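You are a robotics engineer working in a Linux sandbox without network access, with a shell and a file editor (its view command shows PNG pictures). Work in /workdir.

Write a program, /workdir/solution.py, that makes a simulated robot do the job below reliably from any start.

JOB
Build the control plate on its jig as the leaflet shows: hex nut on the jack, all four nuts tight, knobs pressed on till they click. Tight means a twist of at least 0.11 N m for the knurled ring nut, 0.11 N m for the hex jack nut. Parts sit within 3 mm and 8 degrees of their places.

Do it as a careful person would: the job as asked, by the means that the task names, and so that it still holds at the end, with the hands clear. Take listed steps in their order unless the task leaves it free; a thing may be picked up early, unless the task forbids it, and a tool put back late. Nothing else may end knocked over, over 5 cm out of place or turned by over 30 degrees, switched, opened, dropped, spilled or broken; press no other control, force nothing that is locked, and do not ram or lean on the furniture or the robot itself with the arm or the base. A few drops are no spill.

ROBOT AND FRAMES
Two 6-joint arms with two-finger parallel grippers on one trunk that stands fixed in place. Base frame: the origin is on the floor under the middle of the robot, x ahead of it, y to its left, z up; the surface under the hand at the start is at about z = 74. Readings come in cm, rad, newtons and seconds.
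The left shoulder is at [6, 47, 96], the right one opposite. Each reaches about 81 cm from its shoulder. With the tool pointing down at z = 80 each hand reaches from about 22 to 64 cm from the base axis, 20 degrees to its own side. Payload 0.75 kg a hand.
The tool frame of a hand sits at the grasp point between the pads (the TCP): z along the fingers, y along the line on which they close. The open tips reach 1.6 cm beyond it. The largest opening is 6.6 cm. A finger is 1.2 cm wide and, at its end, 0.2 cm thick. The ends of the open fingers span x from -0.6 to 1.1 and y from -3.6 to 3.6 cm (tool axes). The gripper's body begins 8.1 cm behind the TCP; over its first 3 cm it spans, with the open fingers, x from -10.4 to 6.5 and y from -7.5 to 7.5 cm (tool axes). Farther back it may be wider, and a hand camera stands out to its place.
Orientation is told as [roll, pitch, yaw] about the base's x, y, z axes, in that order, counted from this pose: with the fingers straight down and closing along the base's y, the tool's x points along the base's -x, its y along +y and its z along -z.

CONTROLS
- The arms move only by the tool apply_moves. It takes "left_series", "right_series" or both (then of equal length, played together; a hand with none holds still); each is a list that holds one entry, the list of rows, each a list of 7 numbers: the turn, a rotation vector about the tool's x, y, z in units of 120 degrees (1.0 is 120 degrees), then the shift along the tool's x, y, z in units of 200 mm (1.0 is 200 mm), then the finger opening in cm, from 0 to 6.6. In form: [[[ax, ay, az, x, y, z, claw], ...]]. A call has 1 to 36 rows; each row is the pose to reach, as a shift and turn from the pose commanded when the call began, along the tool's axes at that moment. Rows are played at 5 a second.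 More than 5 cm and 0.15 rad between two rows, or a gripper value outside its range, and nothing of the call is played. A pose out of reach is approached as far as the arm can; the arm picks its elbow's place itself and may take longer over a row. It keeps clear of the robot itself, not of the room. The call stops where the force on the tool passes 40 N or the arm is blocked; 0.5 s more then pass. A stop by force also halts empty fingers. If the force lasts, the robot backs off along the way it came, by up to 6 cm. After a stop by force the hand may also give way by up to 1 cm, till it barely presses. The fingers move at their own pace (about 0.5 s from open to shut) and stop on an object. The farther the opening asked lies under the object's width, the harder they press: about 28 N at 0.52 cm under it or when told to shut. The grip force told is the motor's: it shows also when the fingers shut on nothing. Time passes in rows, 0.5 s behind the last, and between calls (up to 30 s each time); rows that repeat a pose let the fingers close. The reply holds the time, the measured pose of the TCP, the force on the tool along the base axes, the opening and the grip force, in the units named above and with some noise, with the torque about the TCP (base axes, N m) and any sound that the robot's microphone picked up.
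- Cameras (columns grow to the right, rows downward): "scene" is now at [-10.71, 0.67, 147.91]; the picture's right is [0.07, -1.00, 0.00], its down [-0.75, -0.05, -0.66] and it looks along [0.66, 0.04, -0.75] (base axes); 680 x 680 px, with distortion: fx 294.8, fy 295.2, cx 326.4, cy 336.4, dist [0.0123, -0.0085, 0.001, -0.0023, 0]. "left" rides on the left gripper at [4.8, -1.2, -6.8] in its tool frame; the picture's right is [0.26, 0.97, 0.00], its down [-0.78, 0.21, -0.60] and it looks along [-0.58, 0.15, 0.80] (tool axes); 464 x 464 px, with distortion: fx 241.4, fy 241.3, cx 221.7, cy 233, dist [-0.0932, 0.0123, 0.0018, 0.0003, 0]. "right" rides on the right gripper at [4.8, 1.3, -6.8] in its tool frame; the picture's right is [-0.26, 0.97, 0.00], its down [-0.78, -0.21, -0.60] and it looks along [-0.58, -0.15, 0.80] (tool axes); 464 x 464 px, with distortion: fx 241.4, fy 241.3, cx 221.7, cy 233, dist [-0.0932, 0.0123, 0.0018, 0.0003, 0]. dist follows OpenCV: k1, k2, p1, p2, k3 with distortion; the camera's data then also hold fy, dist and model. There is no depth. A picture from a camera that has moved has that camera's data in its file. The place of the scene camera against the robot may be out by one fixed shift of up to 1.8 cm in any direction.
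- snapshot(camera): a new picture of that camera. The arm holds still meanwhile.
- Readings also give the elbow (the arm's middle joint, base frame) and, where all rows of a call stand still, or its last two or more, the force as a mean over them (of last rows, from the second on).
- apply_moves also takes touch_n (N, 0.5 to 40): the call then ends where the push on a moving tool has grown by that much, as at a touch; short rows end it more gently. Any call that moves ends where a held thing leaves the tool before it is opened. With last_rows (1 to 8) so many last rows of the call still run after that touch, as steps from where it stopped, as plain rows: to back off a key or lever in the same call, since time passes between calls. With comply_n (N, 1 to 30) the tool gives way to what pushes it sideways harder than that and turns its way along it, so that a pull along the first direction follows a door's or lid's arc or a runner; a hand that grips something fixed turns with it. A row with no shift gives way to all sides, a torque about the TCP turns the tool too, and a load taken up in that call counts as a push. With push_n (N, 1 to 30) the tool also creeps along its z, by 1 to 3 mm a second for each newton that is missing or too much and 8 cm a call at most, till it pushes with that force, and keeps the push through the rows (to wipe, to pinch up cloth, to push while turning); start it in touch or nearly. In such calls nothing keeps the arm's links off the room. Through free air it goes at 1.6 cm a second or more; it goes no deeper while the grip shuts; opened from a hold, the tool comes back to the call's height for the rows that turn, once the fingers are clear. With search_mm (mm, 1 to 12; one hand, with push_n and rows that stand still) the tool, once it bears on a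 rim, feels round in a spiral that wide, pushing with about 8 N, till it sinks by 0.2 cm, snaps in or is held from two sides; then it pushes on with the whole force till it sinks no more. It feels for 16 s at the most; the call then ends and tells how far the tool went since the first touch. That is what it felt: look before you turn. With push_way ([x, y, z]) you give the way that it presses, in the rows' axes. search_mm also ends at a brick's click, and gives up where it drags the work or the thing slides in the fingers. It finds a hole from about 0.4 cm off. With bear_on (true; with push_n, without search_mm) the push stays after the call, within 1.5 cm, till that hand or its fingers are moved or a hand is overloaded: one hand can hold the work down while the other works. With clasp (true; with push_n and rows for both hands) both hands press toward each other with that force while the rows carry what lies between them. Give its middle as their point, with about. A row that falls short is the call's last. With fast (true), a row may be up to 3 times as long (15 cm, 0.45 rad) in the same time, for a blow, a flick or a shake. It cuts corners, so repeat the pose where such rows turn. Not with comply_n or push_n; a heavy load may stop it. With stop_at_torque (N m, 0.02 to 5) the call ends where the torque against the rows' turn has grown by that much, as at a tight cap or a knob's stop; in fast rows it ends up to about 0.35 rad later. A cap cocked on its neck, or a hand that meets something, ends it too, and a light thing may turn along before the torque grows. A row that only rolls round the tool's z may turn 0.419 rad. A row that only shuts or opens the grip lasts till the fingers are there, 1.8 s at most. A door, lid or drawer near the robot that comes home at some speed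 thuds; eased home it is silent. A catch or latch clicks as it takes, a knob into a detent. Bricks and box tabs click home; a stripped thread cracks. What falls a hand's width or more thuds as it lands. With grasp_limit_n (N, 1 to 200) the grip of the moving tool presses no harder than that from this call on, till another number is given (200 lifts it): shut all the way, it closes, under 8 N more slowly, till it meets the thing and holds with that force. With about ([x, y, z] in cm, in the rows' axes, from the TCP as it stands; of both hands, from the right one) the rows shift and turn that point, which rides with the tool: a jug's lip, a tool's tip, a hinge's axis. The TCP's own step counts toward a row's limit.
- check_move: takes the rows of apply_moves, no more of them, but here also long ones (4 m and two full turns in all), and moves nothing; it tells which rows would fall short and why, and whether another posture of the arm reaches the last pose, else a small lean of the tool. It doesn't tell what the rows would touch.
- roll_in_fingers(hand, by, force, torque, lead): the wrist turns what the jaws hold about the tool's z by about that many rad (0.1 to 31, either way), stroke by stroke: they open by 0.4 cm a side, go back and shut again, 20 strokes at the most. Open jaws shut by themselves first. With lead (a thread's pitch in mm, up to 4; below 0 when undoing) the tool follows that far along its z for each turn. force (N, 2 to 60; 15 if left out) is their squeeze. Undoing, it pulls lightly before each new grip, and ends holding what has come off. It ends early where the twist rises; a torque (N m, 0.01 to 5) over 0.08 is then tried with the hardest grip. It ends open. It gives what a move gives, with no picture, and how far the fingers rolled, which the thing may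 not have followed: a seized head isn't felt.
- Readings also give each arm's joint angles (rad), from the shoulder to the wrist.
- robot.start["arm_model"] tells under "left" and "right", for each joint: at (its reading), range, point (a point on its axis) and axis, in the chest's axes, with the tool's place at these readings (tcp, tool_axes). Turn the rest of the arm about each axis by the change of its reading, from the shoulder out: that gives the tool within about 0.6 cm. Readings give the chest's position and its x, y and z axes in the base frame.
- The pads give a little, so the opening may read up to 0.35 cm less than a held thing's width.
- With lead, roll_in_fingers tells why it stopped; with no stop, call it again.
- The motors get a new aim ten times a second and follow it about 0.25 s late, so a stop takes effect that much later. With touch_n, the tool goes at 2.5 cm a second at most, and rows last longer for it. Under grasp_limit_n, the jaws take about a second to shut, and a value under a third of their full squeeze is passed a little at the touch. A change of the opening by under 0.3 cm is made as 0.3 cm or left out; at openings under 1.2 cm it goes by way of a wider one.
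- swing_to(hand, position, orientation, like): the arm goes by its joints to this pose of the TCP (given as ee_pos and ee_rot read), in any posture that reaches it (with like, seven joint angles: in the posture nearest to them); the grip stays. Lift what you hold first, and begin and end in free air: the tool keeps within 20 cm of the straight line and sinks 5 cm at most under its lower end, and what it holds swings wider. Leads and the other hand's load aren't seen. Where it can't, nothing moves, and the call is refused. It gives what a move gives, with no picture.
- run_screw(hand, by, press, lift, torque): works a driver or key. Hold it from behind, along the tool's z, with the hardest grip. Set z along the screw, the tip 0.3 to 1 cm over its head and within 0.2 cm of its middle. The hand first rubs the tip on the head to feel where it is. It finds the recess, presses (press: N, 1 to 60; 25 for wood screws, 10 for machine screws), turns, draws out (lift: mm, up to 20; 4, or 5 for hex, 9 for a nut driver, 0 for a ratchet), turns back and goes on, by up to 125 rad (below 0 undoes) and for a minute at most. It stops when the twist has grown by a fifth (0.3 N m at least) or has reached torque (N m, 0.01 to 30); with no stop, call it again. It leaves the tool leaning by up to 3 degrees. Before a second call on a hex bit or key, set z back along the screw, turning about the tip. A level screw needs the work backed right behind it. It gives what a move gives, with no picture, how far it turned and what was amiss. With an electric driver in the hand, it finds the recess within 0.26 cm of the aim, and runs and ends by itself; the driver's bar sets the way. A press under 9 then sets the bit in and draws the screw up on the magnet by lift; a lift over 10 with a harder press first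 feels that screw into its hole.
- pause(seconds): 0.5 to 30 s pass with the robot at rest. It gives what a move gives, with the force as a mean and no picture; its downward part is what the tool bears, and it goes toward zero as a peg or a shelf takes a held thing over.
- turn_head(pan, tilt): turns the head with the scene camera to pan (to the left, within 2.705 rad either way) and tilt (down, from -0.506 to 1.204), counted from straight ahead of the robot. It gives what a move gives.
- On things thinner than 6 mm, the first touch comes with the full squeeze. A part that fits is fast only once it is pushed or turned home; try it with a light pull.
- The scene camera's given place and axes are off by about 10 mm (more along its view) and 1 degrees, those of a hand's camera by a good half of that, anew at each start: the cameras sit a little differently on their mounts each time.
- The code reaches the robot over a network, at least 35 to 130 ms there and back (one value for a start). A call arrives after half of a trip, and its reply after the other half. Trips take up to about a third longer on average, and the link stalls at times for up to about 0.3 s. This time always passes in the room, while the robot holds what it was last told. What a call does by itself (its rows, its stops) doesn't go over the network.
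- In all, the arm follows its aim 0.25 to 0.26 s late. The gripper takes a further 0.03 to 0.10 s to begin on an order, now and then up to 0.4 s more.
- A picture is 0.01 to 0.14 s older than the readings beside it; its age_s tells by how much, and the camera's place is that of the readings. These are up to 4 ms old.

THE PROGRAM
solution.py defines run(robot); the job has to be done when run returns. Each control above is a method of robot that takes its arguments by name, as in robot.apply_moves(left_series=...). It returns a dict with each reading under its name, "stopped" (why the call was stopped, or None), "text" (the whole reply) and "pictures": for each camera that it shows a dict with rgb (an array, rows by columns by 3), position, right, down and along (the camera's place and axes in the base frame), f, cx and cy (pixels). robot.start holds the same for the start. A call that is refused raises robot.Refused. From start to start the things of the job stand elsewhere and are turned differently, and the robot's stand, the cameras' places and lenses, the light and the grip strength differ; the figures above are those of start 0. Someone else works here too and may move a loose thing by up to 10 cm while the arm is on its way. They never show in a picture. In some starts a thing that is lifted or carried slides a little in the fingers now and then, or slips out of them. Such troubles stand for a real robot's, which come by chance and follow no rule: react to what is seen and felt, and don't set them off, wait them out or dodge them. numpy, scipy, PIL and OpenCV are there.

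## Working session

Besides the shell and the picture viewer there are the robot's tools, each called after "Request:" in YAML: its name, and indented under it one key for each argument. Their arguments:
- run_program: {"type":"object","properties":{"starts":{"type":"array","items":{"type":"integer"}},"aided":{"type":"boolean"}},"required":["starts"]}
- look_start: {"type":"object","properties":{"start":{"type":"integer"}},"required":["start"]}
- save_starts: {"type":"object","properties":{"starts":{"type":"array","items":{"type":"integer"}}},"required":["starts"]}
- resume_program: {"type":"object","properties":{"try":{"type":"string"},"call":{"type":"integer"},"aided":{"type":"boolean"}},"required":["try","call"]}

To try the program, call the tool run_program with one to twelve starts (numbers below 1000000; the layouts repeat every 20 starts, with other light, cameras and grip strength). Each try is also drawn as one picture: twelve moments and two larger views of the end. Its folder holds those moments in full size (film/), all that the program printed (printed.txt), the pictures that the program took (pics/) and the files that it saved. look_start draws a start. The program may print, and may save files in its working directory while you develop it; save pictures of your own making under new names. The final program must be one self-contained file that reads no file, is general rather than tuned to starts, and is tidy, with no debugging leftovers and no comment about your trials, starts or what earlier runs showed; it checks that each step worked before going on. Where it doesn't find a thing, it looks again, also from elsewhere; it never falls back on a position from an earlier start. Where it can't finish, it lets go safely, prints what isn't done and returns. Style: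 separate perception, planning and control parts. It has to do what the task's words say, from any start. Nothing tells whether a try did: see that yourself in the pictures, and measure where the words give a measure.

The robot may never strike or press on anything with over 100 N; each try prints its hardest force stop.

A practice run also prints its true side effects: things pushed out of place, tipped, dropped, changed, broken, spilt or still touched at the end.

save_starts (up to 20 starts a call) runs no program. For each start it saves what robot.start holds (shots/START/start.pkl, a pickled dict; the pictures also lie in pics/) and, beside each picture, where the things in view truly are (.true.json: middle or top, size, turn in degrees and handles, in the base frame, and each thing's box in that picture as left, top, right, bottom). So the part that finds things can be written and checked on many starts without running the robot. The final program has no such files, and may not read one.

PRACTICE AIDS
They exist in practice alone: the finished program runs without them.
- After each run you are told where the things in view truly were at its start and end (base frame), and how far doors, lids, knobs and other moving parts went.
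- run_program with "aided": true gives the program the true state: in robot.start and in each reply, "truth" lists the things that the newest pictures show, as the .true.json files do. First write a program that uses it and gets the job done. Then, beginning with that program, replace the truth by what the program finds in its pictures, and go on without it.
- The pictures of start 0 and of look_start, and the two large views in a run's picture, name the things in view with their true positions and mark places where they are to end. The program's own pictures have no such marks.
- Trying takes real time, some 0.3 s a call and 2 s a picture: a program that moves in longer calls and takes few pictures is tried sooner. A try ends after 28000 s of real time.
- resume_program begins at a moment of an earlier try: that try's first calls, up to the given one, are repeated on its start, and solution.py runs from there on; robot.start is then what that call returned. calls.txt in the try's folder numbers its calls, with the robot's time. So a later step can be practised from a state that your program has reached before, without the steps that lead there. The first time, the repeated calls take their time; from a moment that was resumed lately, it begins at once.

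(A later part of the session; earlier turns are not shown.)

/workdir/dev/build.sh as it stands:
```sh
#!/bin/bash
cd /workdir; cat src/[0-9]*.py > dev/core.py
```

```bash
cd /workdir && cat > dev/opts.py <<'EOF'
from harness import *
import main
def stop(s,task,step,job): return time.time()-main.T0>75*60
def before(s,job): pass
def after(s,job): pass
EOF
bash dev/build.sh && cat src/0_dev.py src/1_geometry.py src/2_models.py
```

```text
def note(*a):
    import numpy as np
    def f(x):
        if isinstance(x,np.ndarray): return np.array2string(x,precision=3,suppress_small=True,max_line_width=250)
        if isinstance(x,(float,np.floating)): return f'{x:.3f}'
        return str(x)
    line=' '.join([f'[{CALLS[0]}]']+[f(x) for x in a])
    if LOG[0] is None: print(line)
    else: LOG[0].write(line+'\n'); LOG[0].flush()
CALLS=[0]; LOG=[None]
LAGS=[]
SHOWN=[None]
def SHOW(*a):
    if SHOWN[0]: SHOWN[0](*a)
CHECKS=[None]
def CHECK(*a):
    if CHECKS[0]: CHECKS[0](*a)
def TEXT(side, reply):
    if reply.get("stopped") or "heard" in reply["text"]: note('TEXT', side, reply["stopped"], [l for l in reply["text"].split("\n") if not l.startswith(("left_", "right_", "chest", "head pan", "time"))])
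import collections
import functools
import itertools

import cv2
import numpy as np
from scipy.spatial import ConvexHull
from scipy.spatial.transform import Rotation

X_AXIS, Y_AXIS, UP = np.eye(3)
deg = np.radians
norm = np.linalg.norm


class Trouble(Exception):
    """A step did not work."""


# ============================================================ geometry

def turn(vector):
    return cv2.Rodrigues(np.asarray(vector, float).reshape(3, 1))[0]


def turn_vector(R):
    return Rotation.from_matrix(R).as_rotvec()


def pose(position=(0, 0, 0), R=None):
    T = np.eye(4)
    T[:3, 3] = position
    if R is not None:
        T[:3, :3] = R
    return T


def upright(position, yaw=0.0):
    return pose(position, turn(UP * yaw))


def inverse(T):
    return pose(-T[:3, :3].T @ T[:3, 3], T[:3, :3].T)


def carry(T, points):
    return np.asarray(points, float) @ T[:3, :3].T + T[:3, 3]


def twist(step, pivot):
    """The motion that turns by step[3:] about pivot and shifts by step[:3]."""
    R = turn(step[3:])
    return pose(pivot - R @ pivot + step[:3], R)


def untwist(T, pivot):
    return np.r_[carry(T, pivot) - pivot, turn_vector(T[:3, :3])]


def shifted(T, shift):
    return pose(shift) @ T


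def unit(v):
    return v / (norm(v, axis=-1, keepdims=True) + 1e-12)


def wrap(angle, period=2 * np.pi):
    return (angle + period / 2) % period - period / 2


def yaw_of(T):
    return np.arctan2(T[1, 0] - T[0, 1], T[0, 0] + T[1, 1])


def tilt_of(T):
    return np.arccos(np.clip(T[2, 2], -1, 1))


def circle(radius, x=0.0, y=0.0, sides=24):
    a = np.arange(sides) * 2 * np.pi / sides
    if sides > 6:
        radius *= 1 + (np.pi / sides) ** 2 / 3
    return np.c_[x + radius * np.cos(a), y + radius * np.sin(a)]


def rectangle(x0, x1, y0, y1):
    return np.array([[x0, y0], [x1, y0], [x1, y1], [x0, y1]], float)


def level(outline, z):
    return np.c_[outline, np.full(len(outline), z)]


def fill(size, points):
    """A mask of the convex hull of (column, row) points."""
    hull = cv2.convexHull(np.rint(np.clip(points, -2000, 2000) * 16).astype(np.int32))
    return cv2.fillConvexPoly(np.zeros(size, np.uint8), hull, 1, shift=4) > 0


class Solid:
    """A convex body, with sample points along its edges and along rims drawn on its faces."""

    def __init__(self, corners, tone=None, step=0.25, rims=()):
        self.corners, self.tone, self.rims = np.asarray(corners, float), tone, rims
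        hull = ConvexHull(self.corners)
        faces = hull.equations
        self.planes = faces[np.unique(faces.round(6), axis=0, return_index=True)[1]]
        self.middle = self.corners.mean(0)
        self.radius = norm(self.corners - self.middle, axis=1).max()
        edges = []
        for i, (simplex, neighbours) in enumerate(zip(hull.simplices, hull.neighbors)):
            for k, j in enumerate(neighbours):
                if i < j and faces[i, :3] @ faces[j, :3] < 0.99999:
                    edges.append((*self.corners[np.delete(simplex, k)], faces[i, :3], faces[j, :3]))
        for rim, normal in rims:
            edges += [(a, b, normal, normal) for a, b in zip(rim, np.roll(rim, 1, 0))]
        points, spans, normals = [], [], []
        for a, b, n1, n2 in edges:
            count = max(1, int(norm(b - a) / step + 0.8))
            points += [a + (b - a) * (k + 0.5) / count for k in range(count)]
            spans += [(b - a) / count] * count
            normals += [(n1, n2)] * count
        self.points, self.spans, self.normals = map(np.array, (points, spans, normals))
        bend = (self.normals[:, 0] * self.normals[:, 1]).sum(1)
        self.sharp = (bend < 0.7) | (bend > 0.99999)

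    def shows(self, eye):
        """Which edge samples are outline or crease as seen from eye."""
        front = np.einsum("nkj,nj->nk", self.normals, eye - self.points) > 0
        return (front[:, 0] != front[:, 1]) | (front[:, 0] & self.sharp)

    def entry(self, eye, points, margin=0.0):
        """The share of the way from eye to each point at which it enters the solid, else inf."""
        way = points - eye
        t = np.clip(way @ (self.middle - eye) / (way * way).sum(1), 0, 1)
        near = norm(eye + t[:, None] * way - self.middle, axis=1) < self.radius + 2 * margin + 0.02
        share = np.full(len(points), np.inf)
        if near.any():
            rate = way[near] @ self.planes[:, :3].T
            t = -(self.planes[:, :3] @ eye + self.planes[:, 3] - margin) / np.where(rate == 0, 1e-12, rate)
            first, last = np.where(rate < 0, t, 0).max(1), np.where(rate >= 0, t, 1).min(1)
            share[near] = np.where(first < np.minimum(last, 1), first, np.inf)
        return share

    def distance(self, points):
        return (points @ self.planes[:, :3].T + self.planes[:, 3]).max(1)


def prism(outline, z0, z1, tone=None, holes=(), step=0.25, through=False):
    rims = [(level(h, z1), UP) for h in holes] + [(level(h, z0), -UP) for h in holes if through]
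    return Solid(np.vstack([level(outline, z0), level(outline, z1)]), tone, step, rims)


def lathe(profile, tone, step=0.15):
    return Solid(np.vstack([level(circle(r), z) for r, z in profile]), tone, step)


class Shape:
    """A rigid body made of convex solids."""

    def __init__(self, solids):
        self.solids = solids
        self.points = np.vstack([s.points for s in solids])
        self.spans = np.vstack([s.spans for s in solids])
        self.corners = np.vstack([s.corners for s in solids])
        self.middle = (self.corners.min(0) + self.corners.max(0)) / 2
        self.radius = norm(self.corners - self.middle, axis=1).max()

    def entries(self, eye, points, margin=0.0):
        return np.array([s.entry(eye, points, margin) for s in self.solids])

    def hides(self, eye, points, margin=0.0):
        way = unit(points - eye)
        near = norm(np.cross(way, self.middle - eye), axis=1) < self.radius + 2 * margin + 0.02
        hidden = np.zeros(len(points), bool)
        if near.any():
            hidden[near] = np.isfinite(self.entries(eye, points[near], margin)).any(0)
        return hidden

    def shows(self, eye):
        index = np.flatnonzero(np.concatenate([s.shows(eye) for s in self.solids]))
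        return index[~self.hides(eye, self.points[index], -0.004)]

    def distance(self, points):
        return np.min([s.distance(points) for s in self.solids], axis=0)


# ============================================================ the station and its parts
# The work frame has its origin on the bench under the middle of the jig, x away from the robot.

BENCH_HEIGHT = 74.0
POST_Y = (6.3, 2.1, -2.1, -6.3)             # three pots and the jack
BLOCK_TOP, LOW_BLOCK_TOP, BOARD_TOP = 2.48, 1.64, 0.5
POT_FLOOR, JACK_FLOOR = 1.8, 0.78
PLATE_SEAT, WASHER_SEAT, NUT_SEAT, KNOB_SEAT = 3.08, 3.28, 3.43, 4.03
BUSHING_TOP, SHAFT_TOP, PIN_TOP = 3.88, 4.98, 1.92
PLATE_STAND = np.array([12.0, 0.0, 1.7])
PEG_X = (-2.6, 1.8, 6.2, 10.6)
WASHER_PEG_Y, NUT_PEG_Y, PEG_TOP = -15.9, -21.5, 1.6
PEGS = [np.array([x, y, PEG_TOP]) for y in (WASHER_PEG_Y, NUT_PEG_Y) for x in PEG_X]
LEANING = pose((1.17, 0, -0.52), turn(Y_AXIS * deg(41)))     # a ring that leans on a peg
BENCH = (-20.0, 19.0)                       # from its front edge to the leaflets
LEAFLET_FOOT, LEAFLET_SLANT = 18.0, 0.65
BOARD = (-5.97, 13.97, -23.97, -13.03)
JIG_SCREWS = [circle(0.32, x, y, 12) for x in (-2.2, 2.2) for y in (-10.41, 10.41)]
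BOARD_SCREWS = [circle(0.32, x, y, 12) for x in (-5.3, 13.3) for y in (-23.29, -13.7)]


def jig_solids():
    pockets = [circle(1.24, 0, y, 32) for y in POST_Y[:3]]
    socket = rectangle(-0.86, 0.86, POST_Y[3] - 1.01, POST_Y[3] + 1.01)
    pins = [prism(circle(0.12, -1.77, y + side, 8), BLOCK_TOP, 2.97, "brass")
            for y in POST_Y[:3] for side in (-1.05, 1.05)]
    return [prism(rectangle(-3.39, 3.39, -11.48, 11.48), 0, 0.77, "walnut", JIG_SCREWS, 0.4),
            prism(rectangle(-2.59, 2.59, -4.2, 8.6), 0.77, BLOCK_TOP - 0.02, "walnut", pockets, 0.4),
            prism(rectangle(-1.97, 1.97, -8.58, -4.2), 0.77, LOW_BLOCK_TOP - 0.02, "walnut", [socket], 0.3),
            *pins]


def board_solids():
    solids = [prism(rectangle(*BOARD), 0, BOARD_TOP - 0.02, "wood", BOARD_SCREWS, 0.5)]
    for x in PEG_X:
        for y in (WASHER_PEG_Y, NUT_PEG_Y):
            solids += [prism(circle(0.58, x, y, 12), BOARD_TOP, PEG_TOP - 0.04, "wood", step=0.4),
                       prism(circle(0.27, x, y, 8), PEG_TOP - 0.04, PIN_TOP, "wood", step=0.4)]
    return solids


def pot_solids():
    lugs = [prism(rectangle(-2.49, -1.96, y - 0.145, y + 0.145), 0.9, 0.97, "brass", step=0.15)
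            for y in (-0.52, 0, 0.52)]
    return [prism(circle(1.2, sides=32), 0, 1.08, "steel"),
            prism(circle(0.82), 1.08, 1.28, "steel"),
            lathe([(0.447, 1.28), (0.447, 1.9), (0.3, 2.08)], "steel"),
            prism(circle(0.275, sides=16), 2.08, 3.18, "brass", step=0.15),
            prism(rectangle(-1.96, -0.8, -0.79, 0.79), 0.9, 1.03, "orange", step=0.15), *lugs]


def jack_solids():
    return [prism(rectangle(-0.78, 0.78, -0.93, 0.93), 0, 2.09, "black", step=0.15),
            prism(circle(0.795), 2.09, 2.2, "steel"),
            lathe([(0.445, 2.2), (0.445, 2.85), (0.34, 3.05)], "steel"),
            prism(circle(0.275, sides=16), 3.0, 3.1, "black")]


def plate_solids():
    a = np.linspace(0, np.pi, 17)
    end = np.c_[1.8 * np.cos(a), 7.6 + 1.8 * np.sin(a)]
    holes = [circle(0.48, 0, y, 16) for y in POST_Y] + [circle(0.18, 0, y, 10) for y in (-8.51, 8.51)]
    return [prism(np.vstack([end, -end]), 0, 0.2, "steel", holes, 0.4, through=True)]


def ring_solids(outline, hole, height, tone):
    return [prism(outline, 0, height, tone, [circle(hole, sides=20)], 0.15, through=True)]


class Kind:
    """A sort of part: its shape, where the finger tips take it and how it may be turned."""

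    def __init__(self, name, solids, grip_width, grip_height, leeway, easy_lean, period=None, outline=0.43):
        self.name, self.shape = name, Shape(solids)
        self.grip_width, self.grip_height = grip_width, grip_height
        self.leeway = leeway            # how much higher the tips may take it, or let it go
        self.easy_lean = deg(easy_lean)
        self.period = period            # turn after which it looks the same; None if round
        self.height = self.shape.corners[:, 2].max()
        self.core = solids[0].middle    # the middle of its main body
        self.slide = self.height - grip_height      # how far it may slide down before it leaves the fingers
        self.outline = outline          # the least share of its outline that shows where it truly is


class Part:
    """A part at pose T; score tells how well it was seen, and from how far."""

    fallen = False                      # whether it was found by the search that allows any way up

    def __init__(self, kind, T, score=0.0, distance=0.0):
        self.kind, self.T, self.score, self.distance = kind, T, score, distance
        self.turned = 0.0               # how far a nut has been screwed on

    @property
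    def middle(self):
        return carry(self.T, UP * self.kind.height / 2)

    @property
    def body(self):
        return self.kind.shape, self.T


class Relief:
    """The height of the highest thing over each cell of the bench."""

    CELL, CORNER, SIZE = 0.15, np.array([-30.0, -50.0]), (480, 700)

    def __init__(self, bodies=()):
        self.grid = np.zeros(self.SIZE, np.float32)
        for shape, T in bodies:
            for solid in shape.solids:
                corners = carry(T, solid.corners)
                cells = (corners[:, :2] - self.CORNER) / self.CELL
                low = np.maximum(cells.min(0).astype(int), 0)
                patch = self.grid[low[0]:max(0, int(cells[:, 0].max()) + 2), low[1]:max(0, int(cells[:, 1].max()) + 2)]
                if patch.size:
                    np.maximum(patch, fill(patch.shape, (cells - low)[:, ::-1]) * corners[:, 2].max(), out=patch)

    @classmethod
    def cells(cls, points):
        index = np.clip(np.rint((points[..., :2] - cls.CORNER) / cls.CELL).astype(int), 0, np.array(cls.SIZE) - 1)
        return index[..., 0], index[..., 1]

    def at(self, points):
        return self.grid[self.cells(points)]


STATION = Shape(jig_solids() + board_solids())
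STAND = Shape([prism(rectangle(10.4, 13.6, -8.55, 8.55), 0, 0.2, "wood", step=0.5),
               prism(rectangle(11.2, 12.8, -7.6, 7.6), 0.2, 1.7, "wood", step=0.5)])
PLATFORM = Shape([prism(rectangle(0, 20, -45, 45), 0, 82.9, step=20)])      # the robot's own, in the base frame
# Where the fingers would close on something else instead of the plate.
FOOT_OF_STAND = Shape([prism(rectangle(9, 15, -9.4, 9.4), 0, 0.55, step=20)])
TOP_OF_JIG = Shape([prism(rectangle(-3.4, 3.4, -9.4, 9.4), 0, 2.85, step=20)])
SCREW_HEADS = Shape([prism(head, z - 0.05, z, "steel")
                     for heads, z in ((JIG_SCREWS, 0.77), (BOARD_SCREWS, BOARD_TOP - 0.02)) for head in heads])
FIXTURES = [(STATION, np.eye(4)), (STAND, np.eye(4))]
POT = Kind("pot", pot_solids(), 0.89, 1.48, 0.1, 16, 2 * np.pi)
JACK = Kind("jack", jack_solids(), 0.89, 2.4, 0.1, 16, np.pi)
PLATE = Kind("plate", plate_solids(), 3.6, -0.65, 0.75, 30, np.pi)
WASHER = Kind("washer", ring_solids(circle(0.89, sides=32), 0.48, 0.15, "brass"), 1.78, -0.12, 0.22, 20)
RING_NUT = Kind("ring nut", ring_solids(circle(0.83, sides=32), 0.45, 0.4, "black"), 1.66, -0.05, 0.2, 22)
HEX_NUT = Kind("hex nut", ring_solids(circle(0.866, sides=6), 0.46, 0.4, "steel"), 1.6, -0.05, 0.2, 22, np.pi / 3)
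KNOB = Kind("knob", [lathe(((0.98, 0), (0.98, 1.45), (0.7, 1.67), (0.3, 1.79)), "cream")], 1.96, 0.35, 0.5, 20,
            outline=0.33)
RINGS, TALL_PARTS = (WASHER, RING_NUT, HEX_NUT), (POT, JACK, KNOB)
NUTS = (RING_NUT, HEX_NUT)


class Step:
    """One part's way onto the jig, told by the heights of its underside."""

    def __init__(self, kind, y, gate, release, rest, slack, tilt):
        self.kind, self.y = kind, y
        self.gate = gate                # where it may catch on a rim
        self.release = release          # where it is let go
        self.rest = rest                # where it then comes to rest
        self.slack, self.tilt = slack, deg(tilt)    # how much higher, and how tilted, it may be seen there

    def pose(self, z, yaw=0.0):
        return upright((0, self.y, z), yaw)

    def covers(self, other):
        return self.rest > other.rest and (self.y == other.y or PLATE in (self.kind, other.kind))


# The leaflet's stages, in their order; within a stage the order is free.
STAGES = ([Step(POT, y, BLOCK_TOP, POT_FLOOR, POT_FLOOR, 0.16, 3) for y in POST_Y[:3]],
          [Step(JACK, POST_Y[3], LOW_BLOCK_TOP, JACK_FLOOR, JACK_FLOOR, 0.16, 3.5)],
          [Step(PLATE, 0, SHAFT_TOP, 3.4, PLATE_SEAT, 0.14, 2.5)],
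          [Step(WASHER, y, SHAFT_TOP, 3.65, WASHER_SEAT, 0.2, 7) for y in POST_Y[:3]]
          + [Step(WASHER, POST_Y[3], BUSHING_TOP, 3.55, WASHER_SEAT, 0.2, 7)],
          [Step(RING_NUT, y, SHAFT_TOP, 3.95, 3.85, 0.35, 15) for y in (POST_Y[1], POST_Y[2], POST_Y[0])]
          + [Step(HEX_NUT, POST_Y[3], None, 3.75, 3.9, 0.25, 10)],
          [Step(KNOB, y, SHAFT_TOP, 4.25, KNOB_SEAT, 0.5, 10) for y in POST_Y[:3]])

# The hand, in its tool frame.
TIP_Z, TIP_X0, TIP_X1 = 1.55, -0.1, 0.87
TIP = np.array([(TIP_X0 + TIP_X1) / 2, 0, TIP_Z])
FINGER_END = np.array([(TIP_X1, 0, TIP_Z), (TIP_X0, 0, TIP_Z), (TIP_X1, 0.21, TIP_Z), (TIP_X0, 0.21, TIP_Z),
                       (1.68, 0.39, -2.5), (-1.56, 0.39, -2.5), (1.68, 1.99, -2.5), (-1.56, 1.2, -2.5)])
FINGER_ROOT = np.vstack([FINGER_END[4:], [(3.4, 0.7, -5.5), (3.4, 3.2, -5.5), (-2.6, 0.7, -5.5), (-2.6, 2.6, -5.5),
                                          (2.0, 0.8, -8.1), (2.0, 3.2, -8.1), (-2.6, 0.8, -8.1), (-2.6, 3.2, -8.1)]])
HAND_BODY = Shape([prism(rectangle(-2.8, 3.0, -7.5, 7.5), -13, -8.1, step=1.5),
                   prism(rectangle(3.0, 6.5, -2.8, 2.8), -11, -6.6, step=1.5),
                   prism(rectangle(-10.4, -2.8, -2.6, 2.6), -13, -8.1, step=1.5)])
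FINGER = Shape([Solid(FINGER_END, "black", 0.12), Solid(FINGER_ROOT, "black", 1.0)])
OTHER_FINGER = Shape([Solid(s.corners * [1, -1, 1], "black", step) for s, step in zip(FINGER.solids, (0.12, 1.0))])


def fingers_at(tool, opening):
    """Both fingers as (shape, pose)."""
    return [(FINGER, tool @ pose((0, opening / 2, 0))), (OTHER_FINGER, tool @ pose((0, -opening / 2, 0)))]
```

Request:
run_program:
  starts: [160,161,163,164,165,166,167,168,169,170,171,172]

```text
start 160: the program ran to its end; ended at 1301 s after 978 calls; force stops 0; side effects: none; picture: runs/041_start160/film.png
truly, at the start (base frame, cm): control pot middle [29.2, 15.0, 75.6], turned -15.0 degrees; control pot middle [29.8, -6.3, 75.6], turned 106.0 degrees; control pot middle [49.1, 36.2, 75.6], turned 136.0 degrees; jack socket middle [51.9, 22.1, 75.5], turned 4.0 degrees; bare control plate middle [52.0, 10.0, 75.8], turned -90.0 degrees; brass washer middle [37.3, -6.0, 75.7], turned 95.0 degrees; brass washer middle [41.8, -5.9, 75.7], turned 90.0 degrees; brass washer middle [47.1, -7.5, 74.6], turned 99.0 degrees; brass washer middle [50.6, -5.9, 75.7], turned 90.0 degrees; knurled ring nut middle [37.4, -11.5, 75.8], turned 90.0 degrees; knurled ring nut middle [41.8, -11.5, 75.8], turned 90.0 degrees; knurled ring nut middle [46.2, -11.5, 75.8], turned 90.0 degrees; hex jack nut middle [50.6, -11.5, 75.8], turned 90.0 degrees; cream dome knob middle [27.9, 20.5, 74.9], turned 30.0 degrees; cream dome knob middle [34.7, 24.0, 74.9], turned 161.0 degrees; cream dome knob middle [30.3, 5.9, 74.9], turned 87.0 degrees
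truly, at the end (base frame, cm): control pot middle [39.3, 16.3, 77.4], turned -92.0 degrees; control pot middle [39.3, 7.9, 77.4], turned -90.0 degrees; control pot middle [39.3, 12.1, 77.4], turned -91.0 degrees; bare control plate middle [39.9, 10.0, 77.1], turned -90.0 degrees; brass washer middle [39.9, 16.4, 77.3], turned 76.0 degrees; brass washer middle [40.0, 12.1, 77.3], turned 60.0 degrees; brass washer middle [40.0, 7.9, 77.3], turned 81.0 degrees; knurled ring nut middle [40.0, 16.3, 77.6], turned 83.0 degrees; cream dome knob middle [40.0, 12.1, 78.9], turned 31.0 degrees; cream dome knob middle [40.0, 16.3, 78.9], turned 165.0 degrees; cream dome knob middle [40.0, 8.0, 78.9], turned 90.0 degrees; blue lead middle [33.5, -39.0, 74.2]; red pickup middle [28.5, 47.5, 75.0], turned -87.0 degrees; yellow lead middle [33.5, -27.5, 74.2]; blue pickup middle [36.5, 47.5, 75.0], turned -94.0 degrees; blue plug middle [44.4, -36.6, 74.5], turned -90.0 degrees
DONE 978 calls []

start 161: the program ran to its end; ended at 1509 s after 1031 calls; force stops 0; side effects: none; picture: runs/041_start161/film.png
truly, at the start (base frame, cm): control pot middle [36.6, -0.8, 75.6], turned -94.0 degrees; control pot middle [34.7, -15.1, 75.6], turned 178.0 degrees; control pot middle [55.3, 8.6, 75.6], turned 27.0 degrees; jack socket middle [34.1, 14.3, 75.5], turned 154.0 degrees; bare control plate middle [57.0, -5.0, 75.8], turned -90.0 degrees; brass washer middle [43.1, -22.4, 74.6], turned 85.0 degrees; brass washer middle [46.8, -20.9, 75.7], turned 90.0 degrees; brass washer middle [51.2, -20.9, 75.7], turned 90.0 degrees; brass washer middle [56.0, -22.7, 74.6], turned 86.0 degrees; knurled ring nut middle [42.4, -26.5, 75.8], turned 90.0 degrees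; knurled ring nut middle [46.8, -26.5, 75.8], turned 90.0 degrees; knurled ring nut middle [51.2, -26.5, 75.8], turned 90.0 degrees; hex jack nut middle [55.6, -26.5, 75.8], turned 90.0 degrees; cream dome knob middle [34.2, 21.0, 74.9], turned -122.0 degrees; cream dome knob middle [62.2, -13.6, 74.9], turned -113.0 degrees; cream dome knob middle [49.6, 13.0, 74.9], turned 116.0 degrees
truly, at the end (base frame, cm): control pot middle [44.4, 1.3, 77.4], turned -93.0 degrees; control pot middle [44.3, -2.9, 77.4], turned -92.0 degrees; control pot middle [44.4, -7.1, 77.4], turned -91.0 degrees; bare control plate middle [45.0, -5.0, 77.1], turned -90.0 degrees; brass washer middle [45.0, 1.3, 77.3], turned 28.0 degrees; brass washer middle [45.0, -2.8, 77.3], turned 35.0 degrees; brass washer middle [45.1, -7.1, 77.3], turned 94.0 degrees; knurled ring nut middle [45.0, 1.3, 77.6], turned 82.0 degrees; knurled ring nut middle [45.0, -7.1, 77.6], turned 73.0 degrees; knurled ring nut middle [45.0, -2.9, 77.6], turned 81.0 degrees; hex jack nut middle [45.0, -11.2, 77.6], turned -88.0 degrees; cream dome knob middle [45.0, 1.3, 78.9], turned -113.0 degrees; cream dome knob middle [45.0, -7.1, 78.9], turned -139.0 degrees; cream dome knob middle [45.0, -2.9, 78.9], turned 98.0 degrees; red pickup middle [33.5, 32.5, 75.0], turned -87.0 degrees; yellow lead middle [38.5, -42.5, 74.2]
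DONE 1031 calls []

start 163: the program ran to its end; ended at 1525 s after 1049 calls; force stops 0; side effects: none; picture: runs/041_start163/film.png
truly, at the start (base frame, cm): control pot middle [58.0, 23.3, 75.6], turned 89.0 degrees; control pot middle [56.3, 12.9, 75.6], turned -98.0 degrees; control pot middle [45.8, 26.8, 75.6], turned 8.0 degrees; jack socket middle [52.1, -7.0, 75.5], turned 33.0 degrees; bare control plate middle [57.0, 0.0, 75.8], turned -90.0 degrees; brass washer middle [42.4, -15.9, 75.7], turned 90.0 degrees; brass washer middle [47.0, -17.8, 74.6], turned 93.0 degrees; brass washer middle [51.5, -18.1, 74.6], turned 96.0 degrees; brass washer middle [55.6, -15.9, 75.7], turned 90.0 degrees; knurled ring nut middle [42.4, -21.5, 75.8], turned 90.0 degrees; knurled ring nut middle [46.8, -21.5, 75.8], turned 90.0 degrees; knurled ring nut middle [51.2, -21.5, 75.8], turned 90.0 degrees; hex jack nut middle [55.6, -21.5, 75.8], turned 90.0 degrees; cream dome knob middle [59.6, 31.2, 74.9], turned -120.0 degrees; cream dome knob middle [37.0, 13.0, 74.9], turned -109.0 degrees; cream dome knob middle [51.8, 1.5, 74.9], turned -2.0 degrees
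truly, at the end (base frame, cm): control pot middle [44.3, 2.1, 77.4], turned -92.0 degrees; control pot middle [44.4, -2.1, 77.4], turned -91.0 degrees; control pot middle [44.3, 6.3, 77.4], turned -92.0 degrees; bare control plate middle [45.0, 0.0, 77.1], turned -90.0 degrees; brass washer middle [45.0, 6.3, 77.3], turned -100.0 degrees; brass washer middle [45.0, -6.3, 77.3], turned 61.0 degrees; brass washer middle [45.0, -2.2, 77.3], turned 29.0 degrees; brass washer middle [45.0, 2.1, 77.3], turned 79.0 degrees; knurled ring nut middle [45.0, -2.1, 77.6], turned 81.0 degrees; knurled ring nut middle [45.0, 6.3, 77.6], turned -130.0 degrees; knurled ring nut middle [45.0, 2.1, 77.6], turned 90.0 degrees; hex jack nut middle [45.0, -6.3, 77.6], turned -43.0 degrees; cream dome knob middle [45.0, 2.1, 78.9], turned -143.0 degrees; cream dome knob middle [45.0, 6.3, 78.9], turned -104.0 degrees; cream dome knob middle [45.0, -2.1, 78.9], turned 3.0 degrees; red pickup middle [33.5, 37.5, 75.0], turned -87.0 degrees
truly, parts that move: white box left front ear turns from 90 (shut) to 0 (open) degrees: -0 at the start, -0 to -0 on the way, -0 at the end; white box inner wall turns from 90 (shut) to 0 (open) degrees: 0 at the start, 0 to 0 on the way, 0 at the end
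Going on after a mishap: the fingers missed the jack.
DONE 1049 calls []

start 164: the program ran to its end; ended at 1733 s after 1194 calls; force stops 0; side effects: none; picture: runs/041_start164/film.png
truly, at the start (base frame, cm): control pot middle [37.5, -11.0, 75.6], turned 40.0 degrees; control pot middle [64.1, 12.7, 75.6], turned -87.0 degrees; control pot middle [50.7, 7.6, 75.6], turned -147.0 degrees; jack socket middle [45.9, 6.2, 75.5], turned 2.0 degrees; bare control plate middle [62.0, -10.0, 75.8], turned -90.0 degrees; brass washer middle [47.4, -25.9, 75.7], turned 90.0 degrees; brass washer middle [51.8, -25.9, 75.7], turned 90.0 degrees; brass washer middle [56.2, -25.9, 75.7], turned 90.0 degrees; brass washer middle [60.6, -25.9, 75.7], turned 90.0 degrees; knurled ring nut middle [47.4, -31.5, 75.8], turned 90.0 degrees; knurled ring nut middle [51.8, -31.5, 75.8], turned 90.0 degrees; knurled ring nut middle [56.2, -31.5, 75.8], turned 90.0 degrees; hex jack nut middle [60.6, -31.5, 75.8], turned 90.0 degrees; cream dome knob middle [55.6, 10.5, 74.9], turned 35.0 degrees; cream dome knob middle [52.7, 20.4, 74.9], turned -172.0 degrees; cream dome knob middle [63.5, 8.9, 74.9], turned -92.0 degrees
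truly, at the end (base frame, cm): control pot middle [49.3, -12.1, 77.4], turned -93.0 degrees; jack socket middle [50.0, -16.3, 76.3], turned -92.0 degrees; bare control plate middle [50.0, -10.0, 77.1], turned -90.0 degrees; hex jack nut middle [50.0, -16.3, 77.6], turned -61.0 degrees; cream dome knob middle [50.0, -3.7, 78.9], turned 26.0 degrees; cream dome knob middle [50.0, -7.9, 78.9], turned -165.0 degrees; cream dome knob middle [50.0, -12.1, 78.9], turned -134.0 degrees; red pickup middle [38.5, 27.5, 75.0], turned -87.0 degrees; white box left front ear middle [38.9, 44.6, 74.1], turned to -0.0 degrees (shut 90.0, open 0.0); yellow lead middle [43.5, -47.5, 74.2]; blue pickup middle [46.5, 27.5, 75.0], turned -94.0 degrees; white box left side middle [38.9, 54.8, 74.1], turned to 0.0 degrees (shut 90.0, open 0.0); white box inner wall middle [50.0, 39.3, 74.1], turned to 0.0 degrees (shut 90.0, open 0.0); white box wall top middle [50.0, 42.0, 74.1], turned to -0.0 degrees (shut 90.0, open 0.0); white box front wall middle [50.0, 44.8, 74.1], turned to -0.0 degrees (shut 90.0, open 0.0); pick tin middle [55.0, 28.5, 74.9], turned -90.0 degrees
truly, parts that move: white box left front ear turns from 90 (shut) to 0 (open) degrees: -0 at the start, -0 to -0 on the way, -0 at the end; white box left side turns from 90 (shut) to 0 (open) degrees: 0 at the start, 0 to 0 on the way, 0 at the end; white box inner wall turns from 90 (shut) to 0 (open) degrees: 0 at the start, 0 to 0 on the way, 0 at the end; white box wall top turns from 90 (shut) to 0 (open) degrees: -0 at the start, -0 to -0 on the way, -0 at the end; white box front wall turns from 90 (shut) to 0 (open) degrees: -0 at the start, -0 to -0 on the way, -0 at the end
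Going on after a mishap: the pot is no longer where it was.
DONE 1194 calls []

start 165: the program ran to its end; ended at 1527 s after 1073 calls; force stops 0; side effects: none; picture: runs/041_start165/film.png
truly, at the start (base frame, cm): control pot middle [43.0, 10.6, 75.6], turned -76.0 degrees; control pot middle [45.6, -11.7, 75.6], turned 96.0 degrees; control pot middle [48.0, 3.9, 75.6], turned -167.0 degrees; jack socket middle [46.8, -16.7, 75.5], turned 35.0 degrees; bare control plate middle [52.0, -10.0, 75.8], turned -90.0 degrees; brass washer middle [37.4, -25.9, 75.7], turned 90.0 degrees; brass washer middle [41.8, -25.9, 75.7], turned 90.0 degrees; brass washer middle [46.2, -25.9, 75.7], turned 90.0 degrees; brass washer middle [50.6, -25.9, 75.7], turned 90.0 degrees; knurled ring nut middle [37.4, -31.5, 75.8], turned 90.0 degrees; knurled ring nut middle [41.8, -31.5, 75.8], turned 90.0 degrees; knurled ring nut middle [46.2, -31.5, 75.8], turned 90.0 degrees; hex jack nut middle [50.6, -31.5, 75.8], turned 90.0 degrees; cream dome knob middle [44.4, 18.9, 74.9], turned 32.0 degrees; cream dome knob middle [32.0, -7.0, 74.9], turned 24.0 degrees; cream dome knob middle [47.2, -5.8, 74.9], turned -28.0 degrees
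truly, at the end (base frame, cm): control pot middle [39.4, -7.9, 77.4], turned -91.0 degrees; control pot middle [39.4, -3.7, 77.4], turned -93.0 degrees; control pot middle [39.4, -12.1, 77.4], turned -92.0 degrees; bare control plate middle [40.0, -10.0, 77.1], turned -90.0 degrees; brass washer middle [40.0, -3.7, 77.3], turned 92.0 degrees; brass washer middle [40.0, -12.1, 77.3], turned 78.0 degrees; brass washer middle [40.0, -7.9, 77.3], turned 102.0 degrees; knurled ring nut middle [40.0, -3.7, 77.6], turned 70.0 degrees; knurled ring nut middle [40.0, -7.9, 77.6], turned 73.0 degrees; knurled ring nut middle [40.0, -12.1, 77.6], turned 64.0 degrees; hex jack nut middle [40.0, -16.3, 77.6], turned -98.0 degrees; cream dome knob middle [40.0, -12.1, 78.9], turned 30.0 degrees; cream dome knob middle [40.0, -3.7, 78.9], turned 20.0 degrees; cream dome knob middle [40.0, -7.9, 78.9], turned -30.0 degrees; red pickup middle [28.5, 27.5, 75.0], turned -87.0 degrees; white box left front ear middle [28.9, 44.6, 74.1], turned to -0.0 degrees (shut 90.0, open 0.0)
truly, parts that move: white box left front ear turns from 90 (shut) to 0 (open) degrees: -0 at the start, -0 to -0 on the way, -0 at the end; white box inner wall turns from 90 (shut) to 0 (open) degrees: 0 at the start, 0 to 0 on the way, 0 at the end; white box wall top turns from 90 (shut) to 0 (open) degrees: -0 at the start, -0 to -0 on the way, -0 at the end; white box front wall turns from 90 (shut) to 0 (open) degrees: -0 at the start, -0 to -0 on the way, -0 at the end; white box left side turns from 90 (shut) to 0 (open) degrees: 0 at the start, 0 to 0 on the way, 0 at the end
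Going on after a mishap: the fingers did not get down round the knob.
DONE 1073 calls []

start 166: the program ran to its end; ended at 1517 s after 1105 calls; force stops 0; side effects: none; picture: runs/041_start166/film.png
truly, at the start (base frame, cm): control pot middle [31.7, 24.4, 75.6], turned -170.0 degrees; control pot middle [33.5, 10.1, 75.6], turned -15.0 degrees; control pot middle [33.7, 33.5, 75.6], turned -82.0 degrees; jack socket middle [28.9, 12.9, 75.5], turned 168.0 degrees; bare control plate middle [57.0, 10.0, 75.8], turned -90.0 degrees; brass washer middle [42.2, -7.8, 74.6], turned 91.0 degrees; brass washer middle [47.6, -7.5, 74.6], turned 84.0 degrees; brass washer middle [51.2, -5.9, 75.7], turned 90.0 degrees; brass washer middle [55.6, -7.1, 75.2], turned 111.0 degrees; knurled ring nut middle [42.4, -11.5, 75.8], turned 90.0 degrees; knurled ring nut middle [46.8, -11.5, 75.8], turned 90.0 degrees; knurled ring nut middle [51.2, -11.5, 75.8], turned 90.0 degrees; hex jack nut middle [55.6, -11.5, 75.8], turned 90.0 degrees; cream dome knob middle [51.4, 29.2, 74.9], turned 65.0 degrees; cream dome knob middle [55.4, 41.3, 74.9], turned 134.0 degrees; cream dome knob middle [36.8, 17.6, 74.9], turned -152.0 degrees
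truly, at the end (base frame, cm): control pot middle [44.5, 12.1, 77.6], turned -93.0 degrees; control pot middle [44.6, 8.2, 77.6], turned -115.0 degrees; control pot middle [44.4, 16.3, 77.6], turned -93.0 degrees; bare control plate middle [45.1, 10.0, 77.2], turned -90.0 degrees; brass washer middle [45.1, 16.3, 77.4], turned -108.0 degrees; brass washer middle [45.1, 12.1, 77.4], turned 93.0 degrees; brass washer middle [45.2, 7.9, 77.4], turned -67.0 degrees; knurled ring nut middle [45.1, 16.3, 77.7], turned 86.0 degrees; cream dome knob middle [45.3, 12.1, 79.0], turned 54.0 degrees; cream dome knob middle [45.2, 16.3, 79.0], turned 136.0 degrees; cream dome knob middle [45.3, 7.9, 79.0], turned -150.0 degrees; red pickup middle [33.5, 47.5, 75.0], turned -87.0 degrees; blue lead middle [38.5, -39.0, 74.2]; yellow lead middle [38.5, -27.5, 74.2]; blue pickup middle [41.5, 47.5, 75.0], turned -94.0 degrees; blue plug middle [49.4, -36.6, 74.5], turned -90.0 degrees
truly, parts that move: white box inner wall turns from 90 (shut) to 0 (open) degrees: 0 at the start, 0 to 0 on the way, 0 at the end
DONE 1105 calls []

start 167: the program ran to its end; ended at 1487 s after 1099 calls; force stops 0; side effects: none; picture: runs/041_start167/film.png
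truly, at the start (base frame, cm): control pot middle [46.7, 29.7, 75.6], turned 108.0 degrees; control pot middle [25.2, 3.6, 75.6], turned -125.0 degrees; control pot middle [34.4, 19.5, 75.6], turned -157.0 degrees; jack socket middle [53.9, -6.4, 75.5], turned 50.0 degrees; bare control plate middle [52.0, 5.0, 75.8], turned -90.0 degrees; brass washer middle [37.1, -12.7, 74.6], turned 100.0 degrees; brass washer middle [41.8, -10.9, 75.7], turned 90.0 degrees; brass washer middle [46.3, -12.9, 74.6], turned 99.0 degrees; brass washer middle [50.8, -12.8, 74.6], turned 86.0 degrees; knurled ring nut middle [37.4, -16.5, 75.8], turned 90.0 degrees; knurled ring nut middle [41.8, -16.5, 75.8], turned 90.0 degrees; knurled ring nut middle [46.2, -16.5, 75.8], turned 90.0 degrees; hex jack nut middle [50.6, -16.5, 75.8], turned 90.0 degrees; cream dome knob middle [45.3, 20.6, 74.9], turned -91.0 degrees; cream dome knob middle [45.0, -3.4, 74.9], turned -111.0 degrees; cream dome knob middle [25.7, 31.1, 74.9], turned 62.0 degrees
truly, at the end (base frame, cm): control pot middle [39.3, 2.9, 77.4], turned -91.0 degrees; control pot middle [39.3, 11.3, 77.4], turned -92.0 degrees; control pot middle [39.3, 7.1, 77.4], turned -91.0 degrees; bare control plate middle [40.0, 5.0, 77.1], turned -90.0 degrees; brass washer middle [39.9, 7.2, 77.3], turned 72.0 degrees; brass washer middle [40.0, 11.2, 77.3], turned 52.0 degrees; brass washer middle [40.0, 2.9, 77.3], turned 55.0 degrees; knurled ring nut middle [40.0, 11.3, 77.6], turned 71.0 degrees; cream dome knob middle [40.0, 11.3, 78.9], turned -95.0 degrees; cream dome knob middle [40.0, 2.9, 78.9], turned -70.0 degrees; cream dome knob middle [40.0, 7.1, 78.9], turned 60.0 degrees; red pickup middle [28.5, 42.5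, 75.0], turned -87.0 degrees; yellow lead middle [33.5, -32.5, 74.2]; blue pickup middle [36.5, 42.5, 75.0], turned -94.0 degrees; blue lead middle [33.5, -44.0, 74.2]; yellow plug middle [44.4, -34.9, 74.5], turned -90.0 degrees
truly, parts that move: white box inner wall turns from 90 (shut) to 0 (open) degrees: 0 at the start, 0 to 0 on the way, 0 at the end; white box left front ear turns from 90 (shut) to 0 (open) degrees: -0 at the start, -0 to -0 on the way, -0 at the end
Going on after a mishap: the arm was stopped.
Going on after a mishap: the arm was stopped.
DONE 1099 calls []

start 168: the program ran to its end; ended at 1247 s after 907 calls; force stops 2, the hardest at 57 N; side effects: cp pot1 on the floor; cp pot3 on the floor; cp jack on the floor; cp plate on the floor; cp washer1 on the floor; cp nut2 on the floor; picture: runs/041_start168/film.png
truly, at the start (base frame, cm): control pot middle [43.6, 20.6, 75.6], turned 143.0 degrees; control pot middle [52.9, 25.5, 75.6], turned 137.0 degrees; control pot middle [31.5, -0.1, 75.6], turned -11.0 degrees; jack socket middle [52.2, -9.6, 75.5], turned -145.0 degrees; bare control plate middle [57.0, 0.0, 75.8], turned -90.0 degrees; brass washer middle [42.4, -15.9, 75.7], turned 90.0 degrees; brass washer middle [46.8, -15.9, 75.7], turned 90.0 degrees; brass washer middle [51.2, -15.9, 75.7], turned 90.0 degrees; brass washer middle [54.9, -17.5, 74.6], turned 87.0 degrees; knurled ring nut middle [42.4, -21.5, 75.8], turned 90.0 degrees; knurled ring nut middle [46.8, -21.5, 75.8], turned 90.0 degrees; knurled ring nut middle [51.2, -21.5, 75.8], turned 90.0 degrees; hex jack nut middle [55.6, -21.5, 75.8], turned 90.0 degrees; cream dome knob middle [33.4, 10.0, 74.9], turned 61.0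 degrees; cream dome knob middle [36.3, 25.3, 74.9], turned 176.0 degrees; cream dome knob middle [52.0, 14.4, 74.9], turned 95.0 degrees
truly, at the end (base frame, cm): control pot middle [44.9, -5.5, 77.1], turned -135.0 degrees; brass washer middle [53.2, 1.2, 74.1], turned -112.0 degrees; knurled ring nut middle [42.3, -21.6, 75.8], turned 144.0 degrees; cream dome knob middle [33.4, 10.0, 74.9], turned 61.0 degrees; cream dome knob middle [36.3, 25.3, 74.9], turned 176.0 degrees; cream dome knob middle [45.1, 19.5, 74.9], turned 94.0 degrees; yellow lead middle [39.3, -40.3, 74.2]; blue lead middle [38.5, -49.3, 74.2]; control plate leaflet middle [73.9, -8.9, 87.3], turned -87.0 degrees; yellow plug middle [48.7, -32.1, 74.5], turned -54.0 degrees; yellow plug middle [49.7, -39.9, 74.5], turned -66.0 degrees; blue plug middle [49.4, -46.6, 74.5], turned -90.0 degrees; blue pickup middle [41.5, 37.5, 75.0], turned -94.0 degrees; blue plug middle [49.4, -51.4, 74.5], turned -90.0 degrees; red pickup middle [33.5, 37.5, 75.0], turned -87.0 degrees; pick tin middle [50.0, 38.5, 74.9], turned -90.0 degrees
truly, parts that move: white box left front ear turns from 90 (shut) to 0 (open) degrees: -0 at the start, -0 to -0 on the way, -0 at the end; white box inner wall turns from 90 (shut) to 0 (open) degrees: 0 at the start, 0 to 0 on the way, 0 at the end
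Going on after a mishap: the ring nut is not to be seen on its post.
Going on after a mishap: the arm was stopped.
Going on after a mishap: the arm was stopped.
Going on after a mishap: the fingers missed the ring nut.
Going on after a mishap: the fingers missed the ring nut.
Going on after a mishap: the fingers missed the ring nut.
Going on after a mishap: the fingers missed the ring nut.

start 169: the program ran to its end; ended at 1696 s after 1200 calls; force stops 0; side effects: none; picture: runs/041_start169/film.png
truly, at the start (base frame, cm): control pot middle [33.0, -4.5, 75.6], turned 22.0 degrees; control pot middle [29.9, 13.0, 75.6], turned -64.0 degrees; control pot middle [48.9, 35.2, 75.6], turned 138.0 degrees; jack socket middle [62.0, 6.4, 75.5], turned -33.0 degrees; bare control plate middle [57.0, 5.0, 75.8], turned -90.0 degrees; brass washer middle [42.4, -10.9, 75.7], turned 90.0 degrees; brass washer middle [47.4, -12.5, 74.6], turned 100.0 degrees; brass washer middle [51.2, -10.9, 75.7], turned 90.0 degrees; brass washer middle [55.5, -12.9, 74.6], turned 88.0 degrees; knurled ring nut middle [42.4, -16.5, 75.8], turned 90.0 degrees; knurled ring nut middle [46.8, -16.5, 75.8], turned 90.0 degrees; knurled ring nut middle [51.2, -16.5, 75.8], turned 90.0 degrees; hex jack nut middle [55.6, -16.5, 75.8], turned 90.0 degrees; cream dome knob middle [37.2, 19.9, 74.9], turned 35.0 degrees; cream dome knob middle [37.7, 3.3, 74.9], turned 139.0 degrees; cream dome knob middle [53.1, 26.3, 74.9], turned 29.0 degrees
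truly, at the end (base frame, cm): control pot middle [44.4, 7.1, 77.4], turned -92.0 degrees; control pot middle [44.4, 11.3, 77.4], turned -91.0 degrees; control pot middle [44.4, 2.9, 77.4], turned -93.0 degrees; bare control plate middle [45.0, 5.0, 77.1], turned -90.0 degrees; brass washer middle [45.1, 11.3, 77.3], turned 63.0 degrees; brass washer middle [45.0, -1.3, 77.3], turned 128.0 degrees; brass washer middle [45.0, 7.1, 77.3], turned 89.0 degrees; brass washer middle [45.1, 2.9, 77.3], turned -1.0 degrees; knurled ring nut middle [45.0, 2.9, 77.6], turned 67.0 degrees; knurled ring nut middle [45.0, 11.3, 77.6], turned 72.0 degrees; hex jack nut middle [45.0, -1.3, 77.6], turned -82.0 degrees; cream dome knob middle [45.0, 11.3, 78.9], turned 32.0 degrees; cream dome knob middle [45.0, 7.1, 78.9], turned 132.0 degrees; cream dome knob middle [45.0, 2.9, 78.9], turned 30.0 degrees; red pickup middle [33.5, 42.5, 75.0], turned -87.0 degrees; yellow lead middle [38.5, -32.5, 74.2]
Going on after a mishap: the arm was stopped.
Going on after a mishap: the arm was stopped.
DONE 1200 calls []

start 170: the program ran to its end; ended at 1411 s after 1026 calls; force stops 0; side effects: none; picture: runs/041_start170/film.png
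truly, at the start (base frame, cm): control pot middle [32.8, -8.3, 75.6], turned 84.0 degrees; control pot middle [41.7, 28.1, 75.6], turned 20.0 degrees; control pot middle [31.3, 16.9, 75.6], turned -82.0 degrees; jack socket middle [37.6, 9.4, 75.5], turned -31.0 degrees; bare control plate middle [57.0, 10.0, 75.8], turned -90.0 degrees; brass washer middle [42.4, -6.0, 75.7], turned 91.0 degrees; brass washer middle [46.8, -5.9, 75.7], turned 90.0 degrees; brass washer middle [51.2, -5.9, 75.7], turned 90.0 degrees; brass washer middle [55.9, -7.4, 74.6], turned 92.0 degrees; knurled ring nut middle [42.4, -11.5, 75.8], turned 90.0 degrees; knurled ring nut middle [46.8, -11.5, 75.8], turned 90.0 degrees; knurled ring nut middle [51.2, -11.5, 75.8], turned 90.0 degrees; hex jack nut middle [55.6, -11.5, 75.8], turned 90.0 degrees; cream dome knob middle [51.0, 18.0, 74.9], turned -151.0 degrees; cream dome knob middle [51.0, 25.5, 74.9], turned -108.0 degrees; cream dome knob middle [54.3, 29.6, 74.9], turned -92.0 degrees
truly, at the end (base frame, cm): control pot middle [44.3, 7.9, 77.4], turned -91.0 degrees; control pot middle [44.3, 12.1, 77.4], turned -92.0 degrees; control pot middle [44.4, 16.3, 77.4], turned -92.0 degrees; bare control plate middle [45.0, 10.0, 77.1], turned -90.0 degrees; brass washer middle [45.1, 16.3, 77.3], turned 93.0 degrees; brass washer middle [45.0, 12.1, 77.3], turned 82.0 degrees; brass washer middle [44.9, 7.9, 77.3], turned 137.0 degrees; brass washer middle [45.0, 3.7, 77.3], turned 49.0 degrees; knurled ring nut middle [45.0, 16.3, 77.6], turned 68.0 degrees; cream dome knob middle [45.0, 16.3, 78.9], turned -150.0 degrees; cream dome knob middle [45.0, 7.9, 78.9], turned -105.0 degrees; cream dome knob middle [45.0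, 12.1, 78.9], turned -99.0 degrees; red pickup middle [33.5, 47.5, 75.0], turned -87.0 degrees; blue lead middle [38.5, -39.0, 74.2]; yellow lead middle [38.5, -27.5, 74.2]; blue pickup middle [41.5, 47.5, 75.0], turned -94.0 degrees
DONE 1026 calls []

start 171: the program ran to its end; ended at 1441 s after 1033 calls; force stops 0; side effects: none; picture: runs/041_start171/film.png
truly, at the start (base frame, cm): control pot middle [31.0, 9.4, 75.6], turned 172.0 degrees; control pot middle [32.2, -7.0, 75.6], turned -114.0 degrees; control pot middle [26.3, -8.2, 75.6], turned -40.0 degrees; jack socket middle [55.7, -23.7, 75.5], turned -148.0 degrees; bare control plate middle [52.0, -10.0, 75.8], turned -90.0 degrees; brass washer middle [37.4, -25.9, 75.7], turned 90.0 degrees; brass washer middle [41.8, -25.9, 75.7], turned 90.0 degrees; brass washer middle [46.2, -25.9, 75.7], turned 90.0 degrees; brass washer middle [50.2, -27.3, 74.6], turned 81.0 degrees; knurled ring nut middle [37.4, -31.5, 75.8], turned 90.0 degrees; knurled ring nut middle [41.8, -31.5, 75.8], turned 90.0 degrees; knurled ring nut middle [46.2, -31.5, 75.8], turned 90.0 degrees; hex jack nut middle [50.6, -31.5, 75.8], turned 90.0 degrees; cream dome knob middle [49.9, 12.4, 74.9], turned -112.0 degrees; cream dome knob middle [25.2, 11.2, 74.9], turned 136.0 degrees; cream dome knob middle [28.0, 15.8, 74.9], turned -97.0 degrees
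truly, at the end (base frame, cm): control pot middle [39.3, -12.1, 77.4], turned -91.0 degrees; control pot middle [39.4, -3.7, 77.4], turned -91.0 degrees; control pot middle [39.4, -7.9, 77.4], turned -92.0 degrees; bare control plate middle [40.0, -10.0, 77.1], turned -90.0 degrees; brass washer middle [40.1, -3.7, 77.3], turned 91.0 degrees; brass washer middle [40.0, -7.9, 77.3], turned 77.0 degrees; brass washer middle [40.0, -12.1, 77.3], turned 83.0 degrees; knurled ring nut middle [40.0, -7.9, 77.6], turned 73.0 degrees; knurled ring nut middle [40.0, -3.7, 77.6], turned 78.0 degrees; hex jack nut middle [40.0, -16.3, 77.6], turned -98.0 degrees; cream dome knob middle [40.0, -3.7, 78.9], turned -135.0 degrees; cream dome knob middle [40.0, -12.1, 78.9], turned 122.0 degrees; cream dome knob middle [40.0, -7.9, 78.9], turned -47.0 degrees; red pickup middle [28.5, 27.5, 75.0], turned -87.0 degrees; white box left front ear middle [28.9, 44.6, 74.1], turned to -0.0 degrees (shut 90.0, open 0.0); blue pickup middle [36.5, 27.5, 75.0], turned -94.0 degrees
truly, parts that move: white box left front ear turns from 90 (shut) to 0 (open) degrees: -0 at the start, -0 to -0 on the way, -0 at the end
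DONE 1033 calls []

start 172: the program ran to its end; ended at 1423 s after 1043 calls; force stops 0; side effects: none; picture: runs/041_start172/film.png
truly, at the start (base frame, cm): control pot middle [30.5, -1.4, 75.6], turned 99.0 degrees; control pot middle [25.1, -7.3, 75.6], turned -85.0 degrees; control pot middle [51.4, 21.9, 75.6], turned -19.0 degrees; jack socket middle [40.4, 19.0, 75.5], turned -23.0 degrees; bare control plate middle [52.0, 0.0, 75.8], turned -90.0 degrees; brass washer middle [37.4, -15.9, 75.7], turned 90.0 degrees; brass washer middle [41.8, -15.9, 75.7], turned 90.0 degrees; brass washer middle [46.1, -17.6, 74.6], turned 91.0 degrees; brass washer middle [50.7, -18.2, 74.6], turned 89.0 degrees; knurled ring nut middle [37.4, -21.5, 75.8], turned 90.0 degrees; knurled ring nut middle [41.8, -21.5, 75.8], turned 90.0 degrees; knurled ring nut middle [46.2, -21.5, 75.8], turned 90.0 degrees; hex jack nut middle [50.6, -21.5, 75.8], turned 90.0 degrees; cream dome knob middle [30.8, 23.7, 74.9], turned -116.0 degrees; cream dome knob middle [44.6, 23.3, 74.9], turned -19.0 degrees; cream dome knob middle [29.2, 6.2, 74.9], turned 116.0 degrees
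truly, at the end (base frame, cm): control pot middle [39.3, 2.1, 77.4], turned -91.0 degrees; control pot middle [39.4, -2.1, 77.4], turned -92.0 degrees; control pot middle [39.3, 6.3, 77.4], turned -92.0 degrees; jack socket middle [40.0, -6.3, 76.3], turned -90.0 degrees; bare control plate middle [40.0, 0.0, 77.1], turned -90.0 degrees; brass washer middle [40.0, 2.1, 77.3], turned 77.0 degrees; brass washer middle [40.0, 6.3, 77.3], turned 94.0 degrees; brass washer middle [40.0, -6.3, 77.3], turned 105.0 degrees; brass washer middle [40.0, -2.1, 77.3], turned 108.0 degrees; knurled ring nut middle [40.0, -2.1, 77.6], turned 73.0 degrees; knurled ring nut middle [40.0, 6.3, 77.6], turned 79.0 degrees; hex jack nut middle [40.0, -6.3, 77.6], turned -73.0 degrees; cream dome knob middle [40.0, 2.1, 78.9], turned -119.0 degrees; cream dome knob middle [40.0, 6.3, 78.9], turned -20.0 degrees; cream dome knob middle [40.0, -2.1, 78.9], turned 119.0 degrees; red pickup middle [28.5, 37.5, 75.0], turned -87.0 degrees
Going on after a mishap: the arm was stopped.
Going on after a mishap: the fingers did not get down round the knob.
DONE 1043 calls []
```

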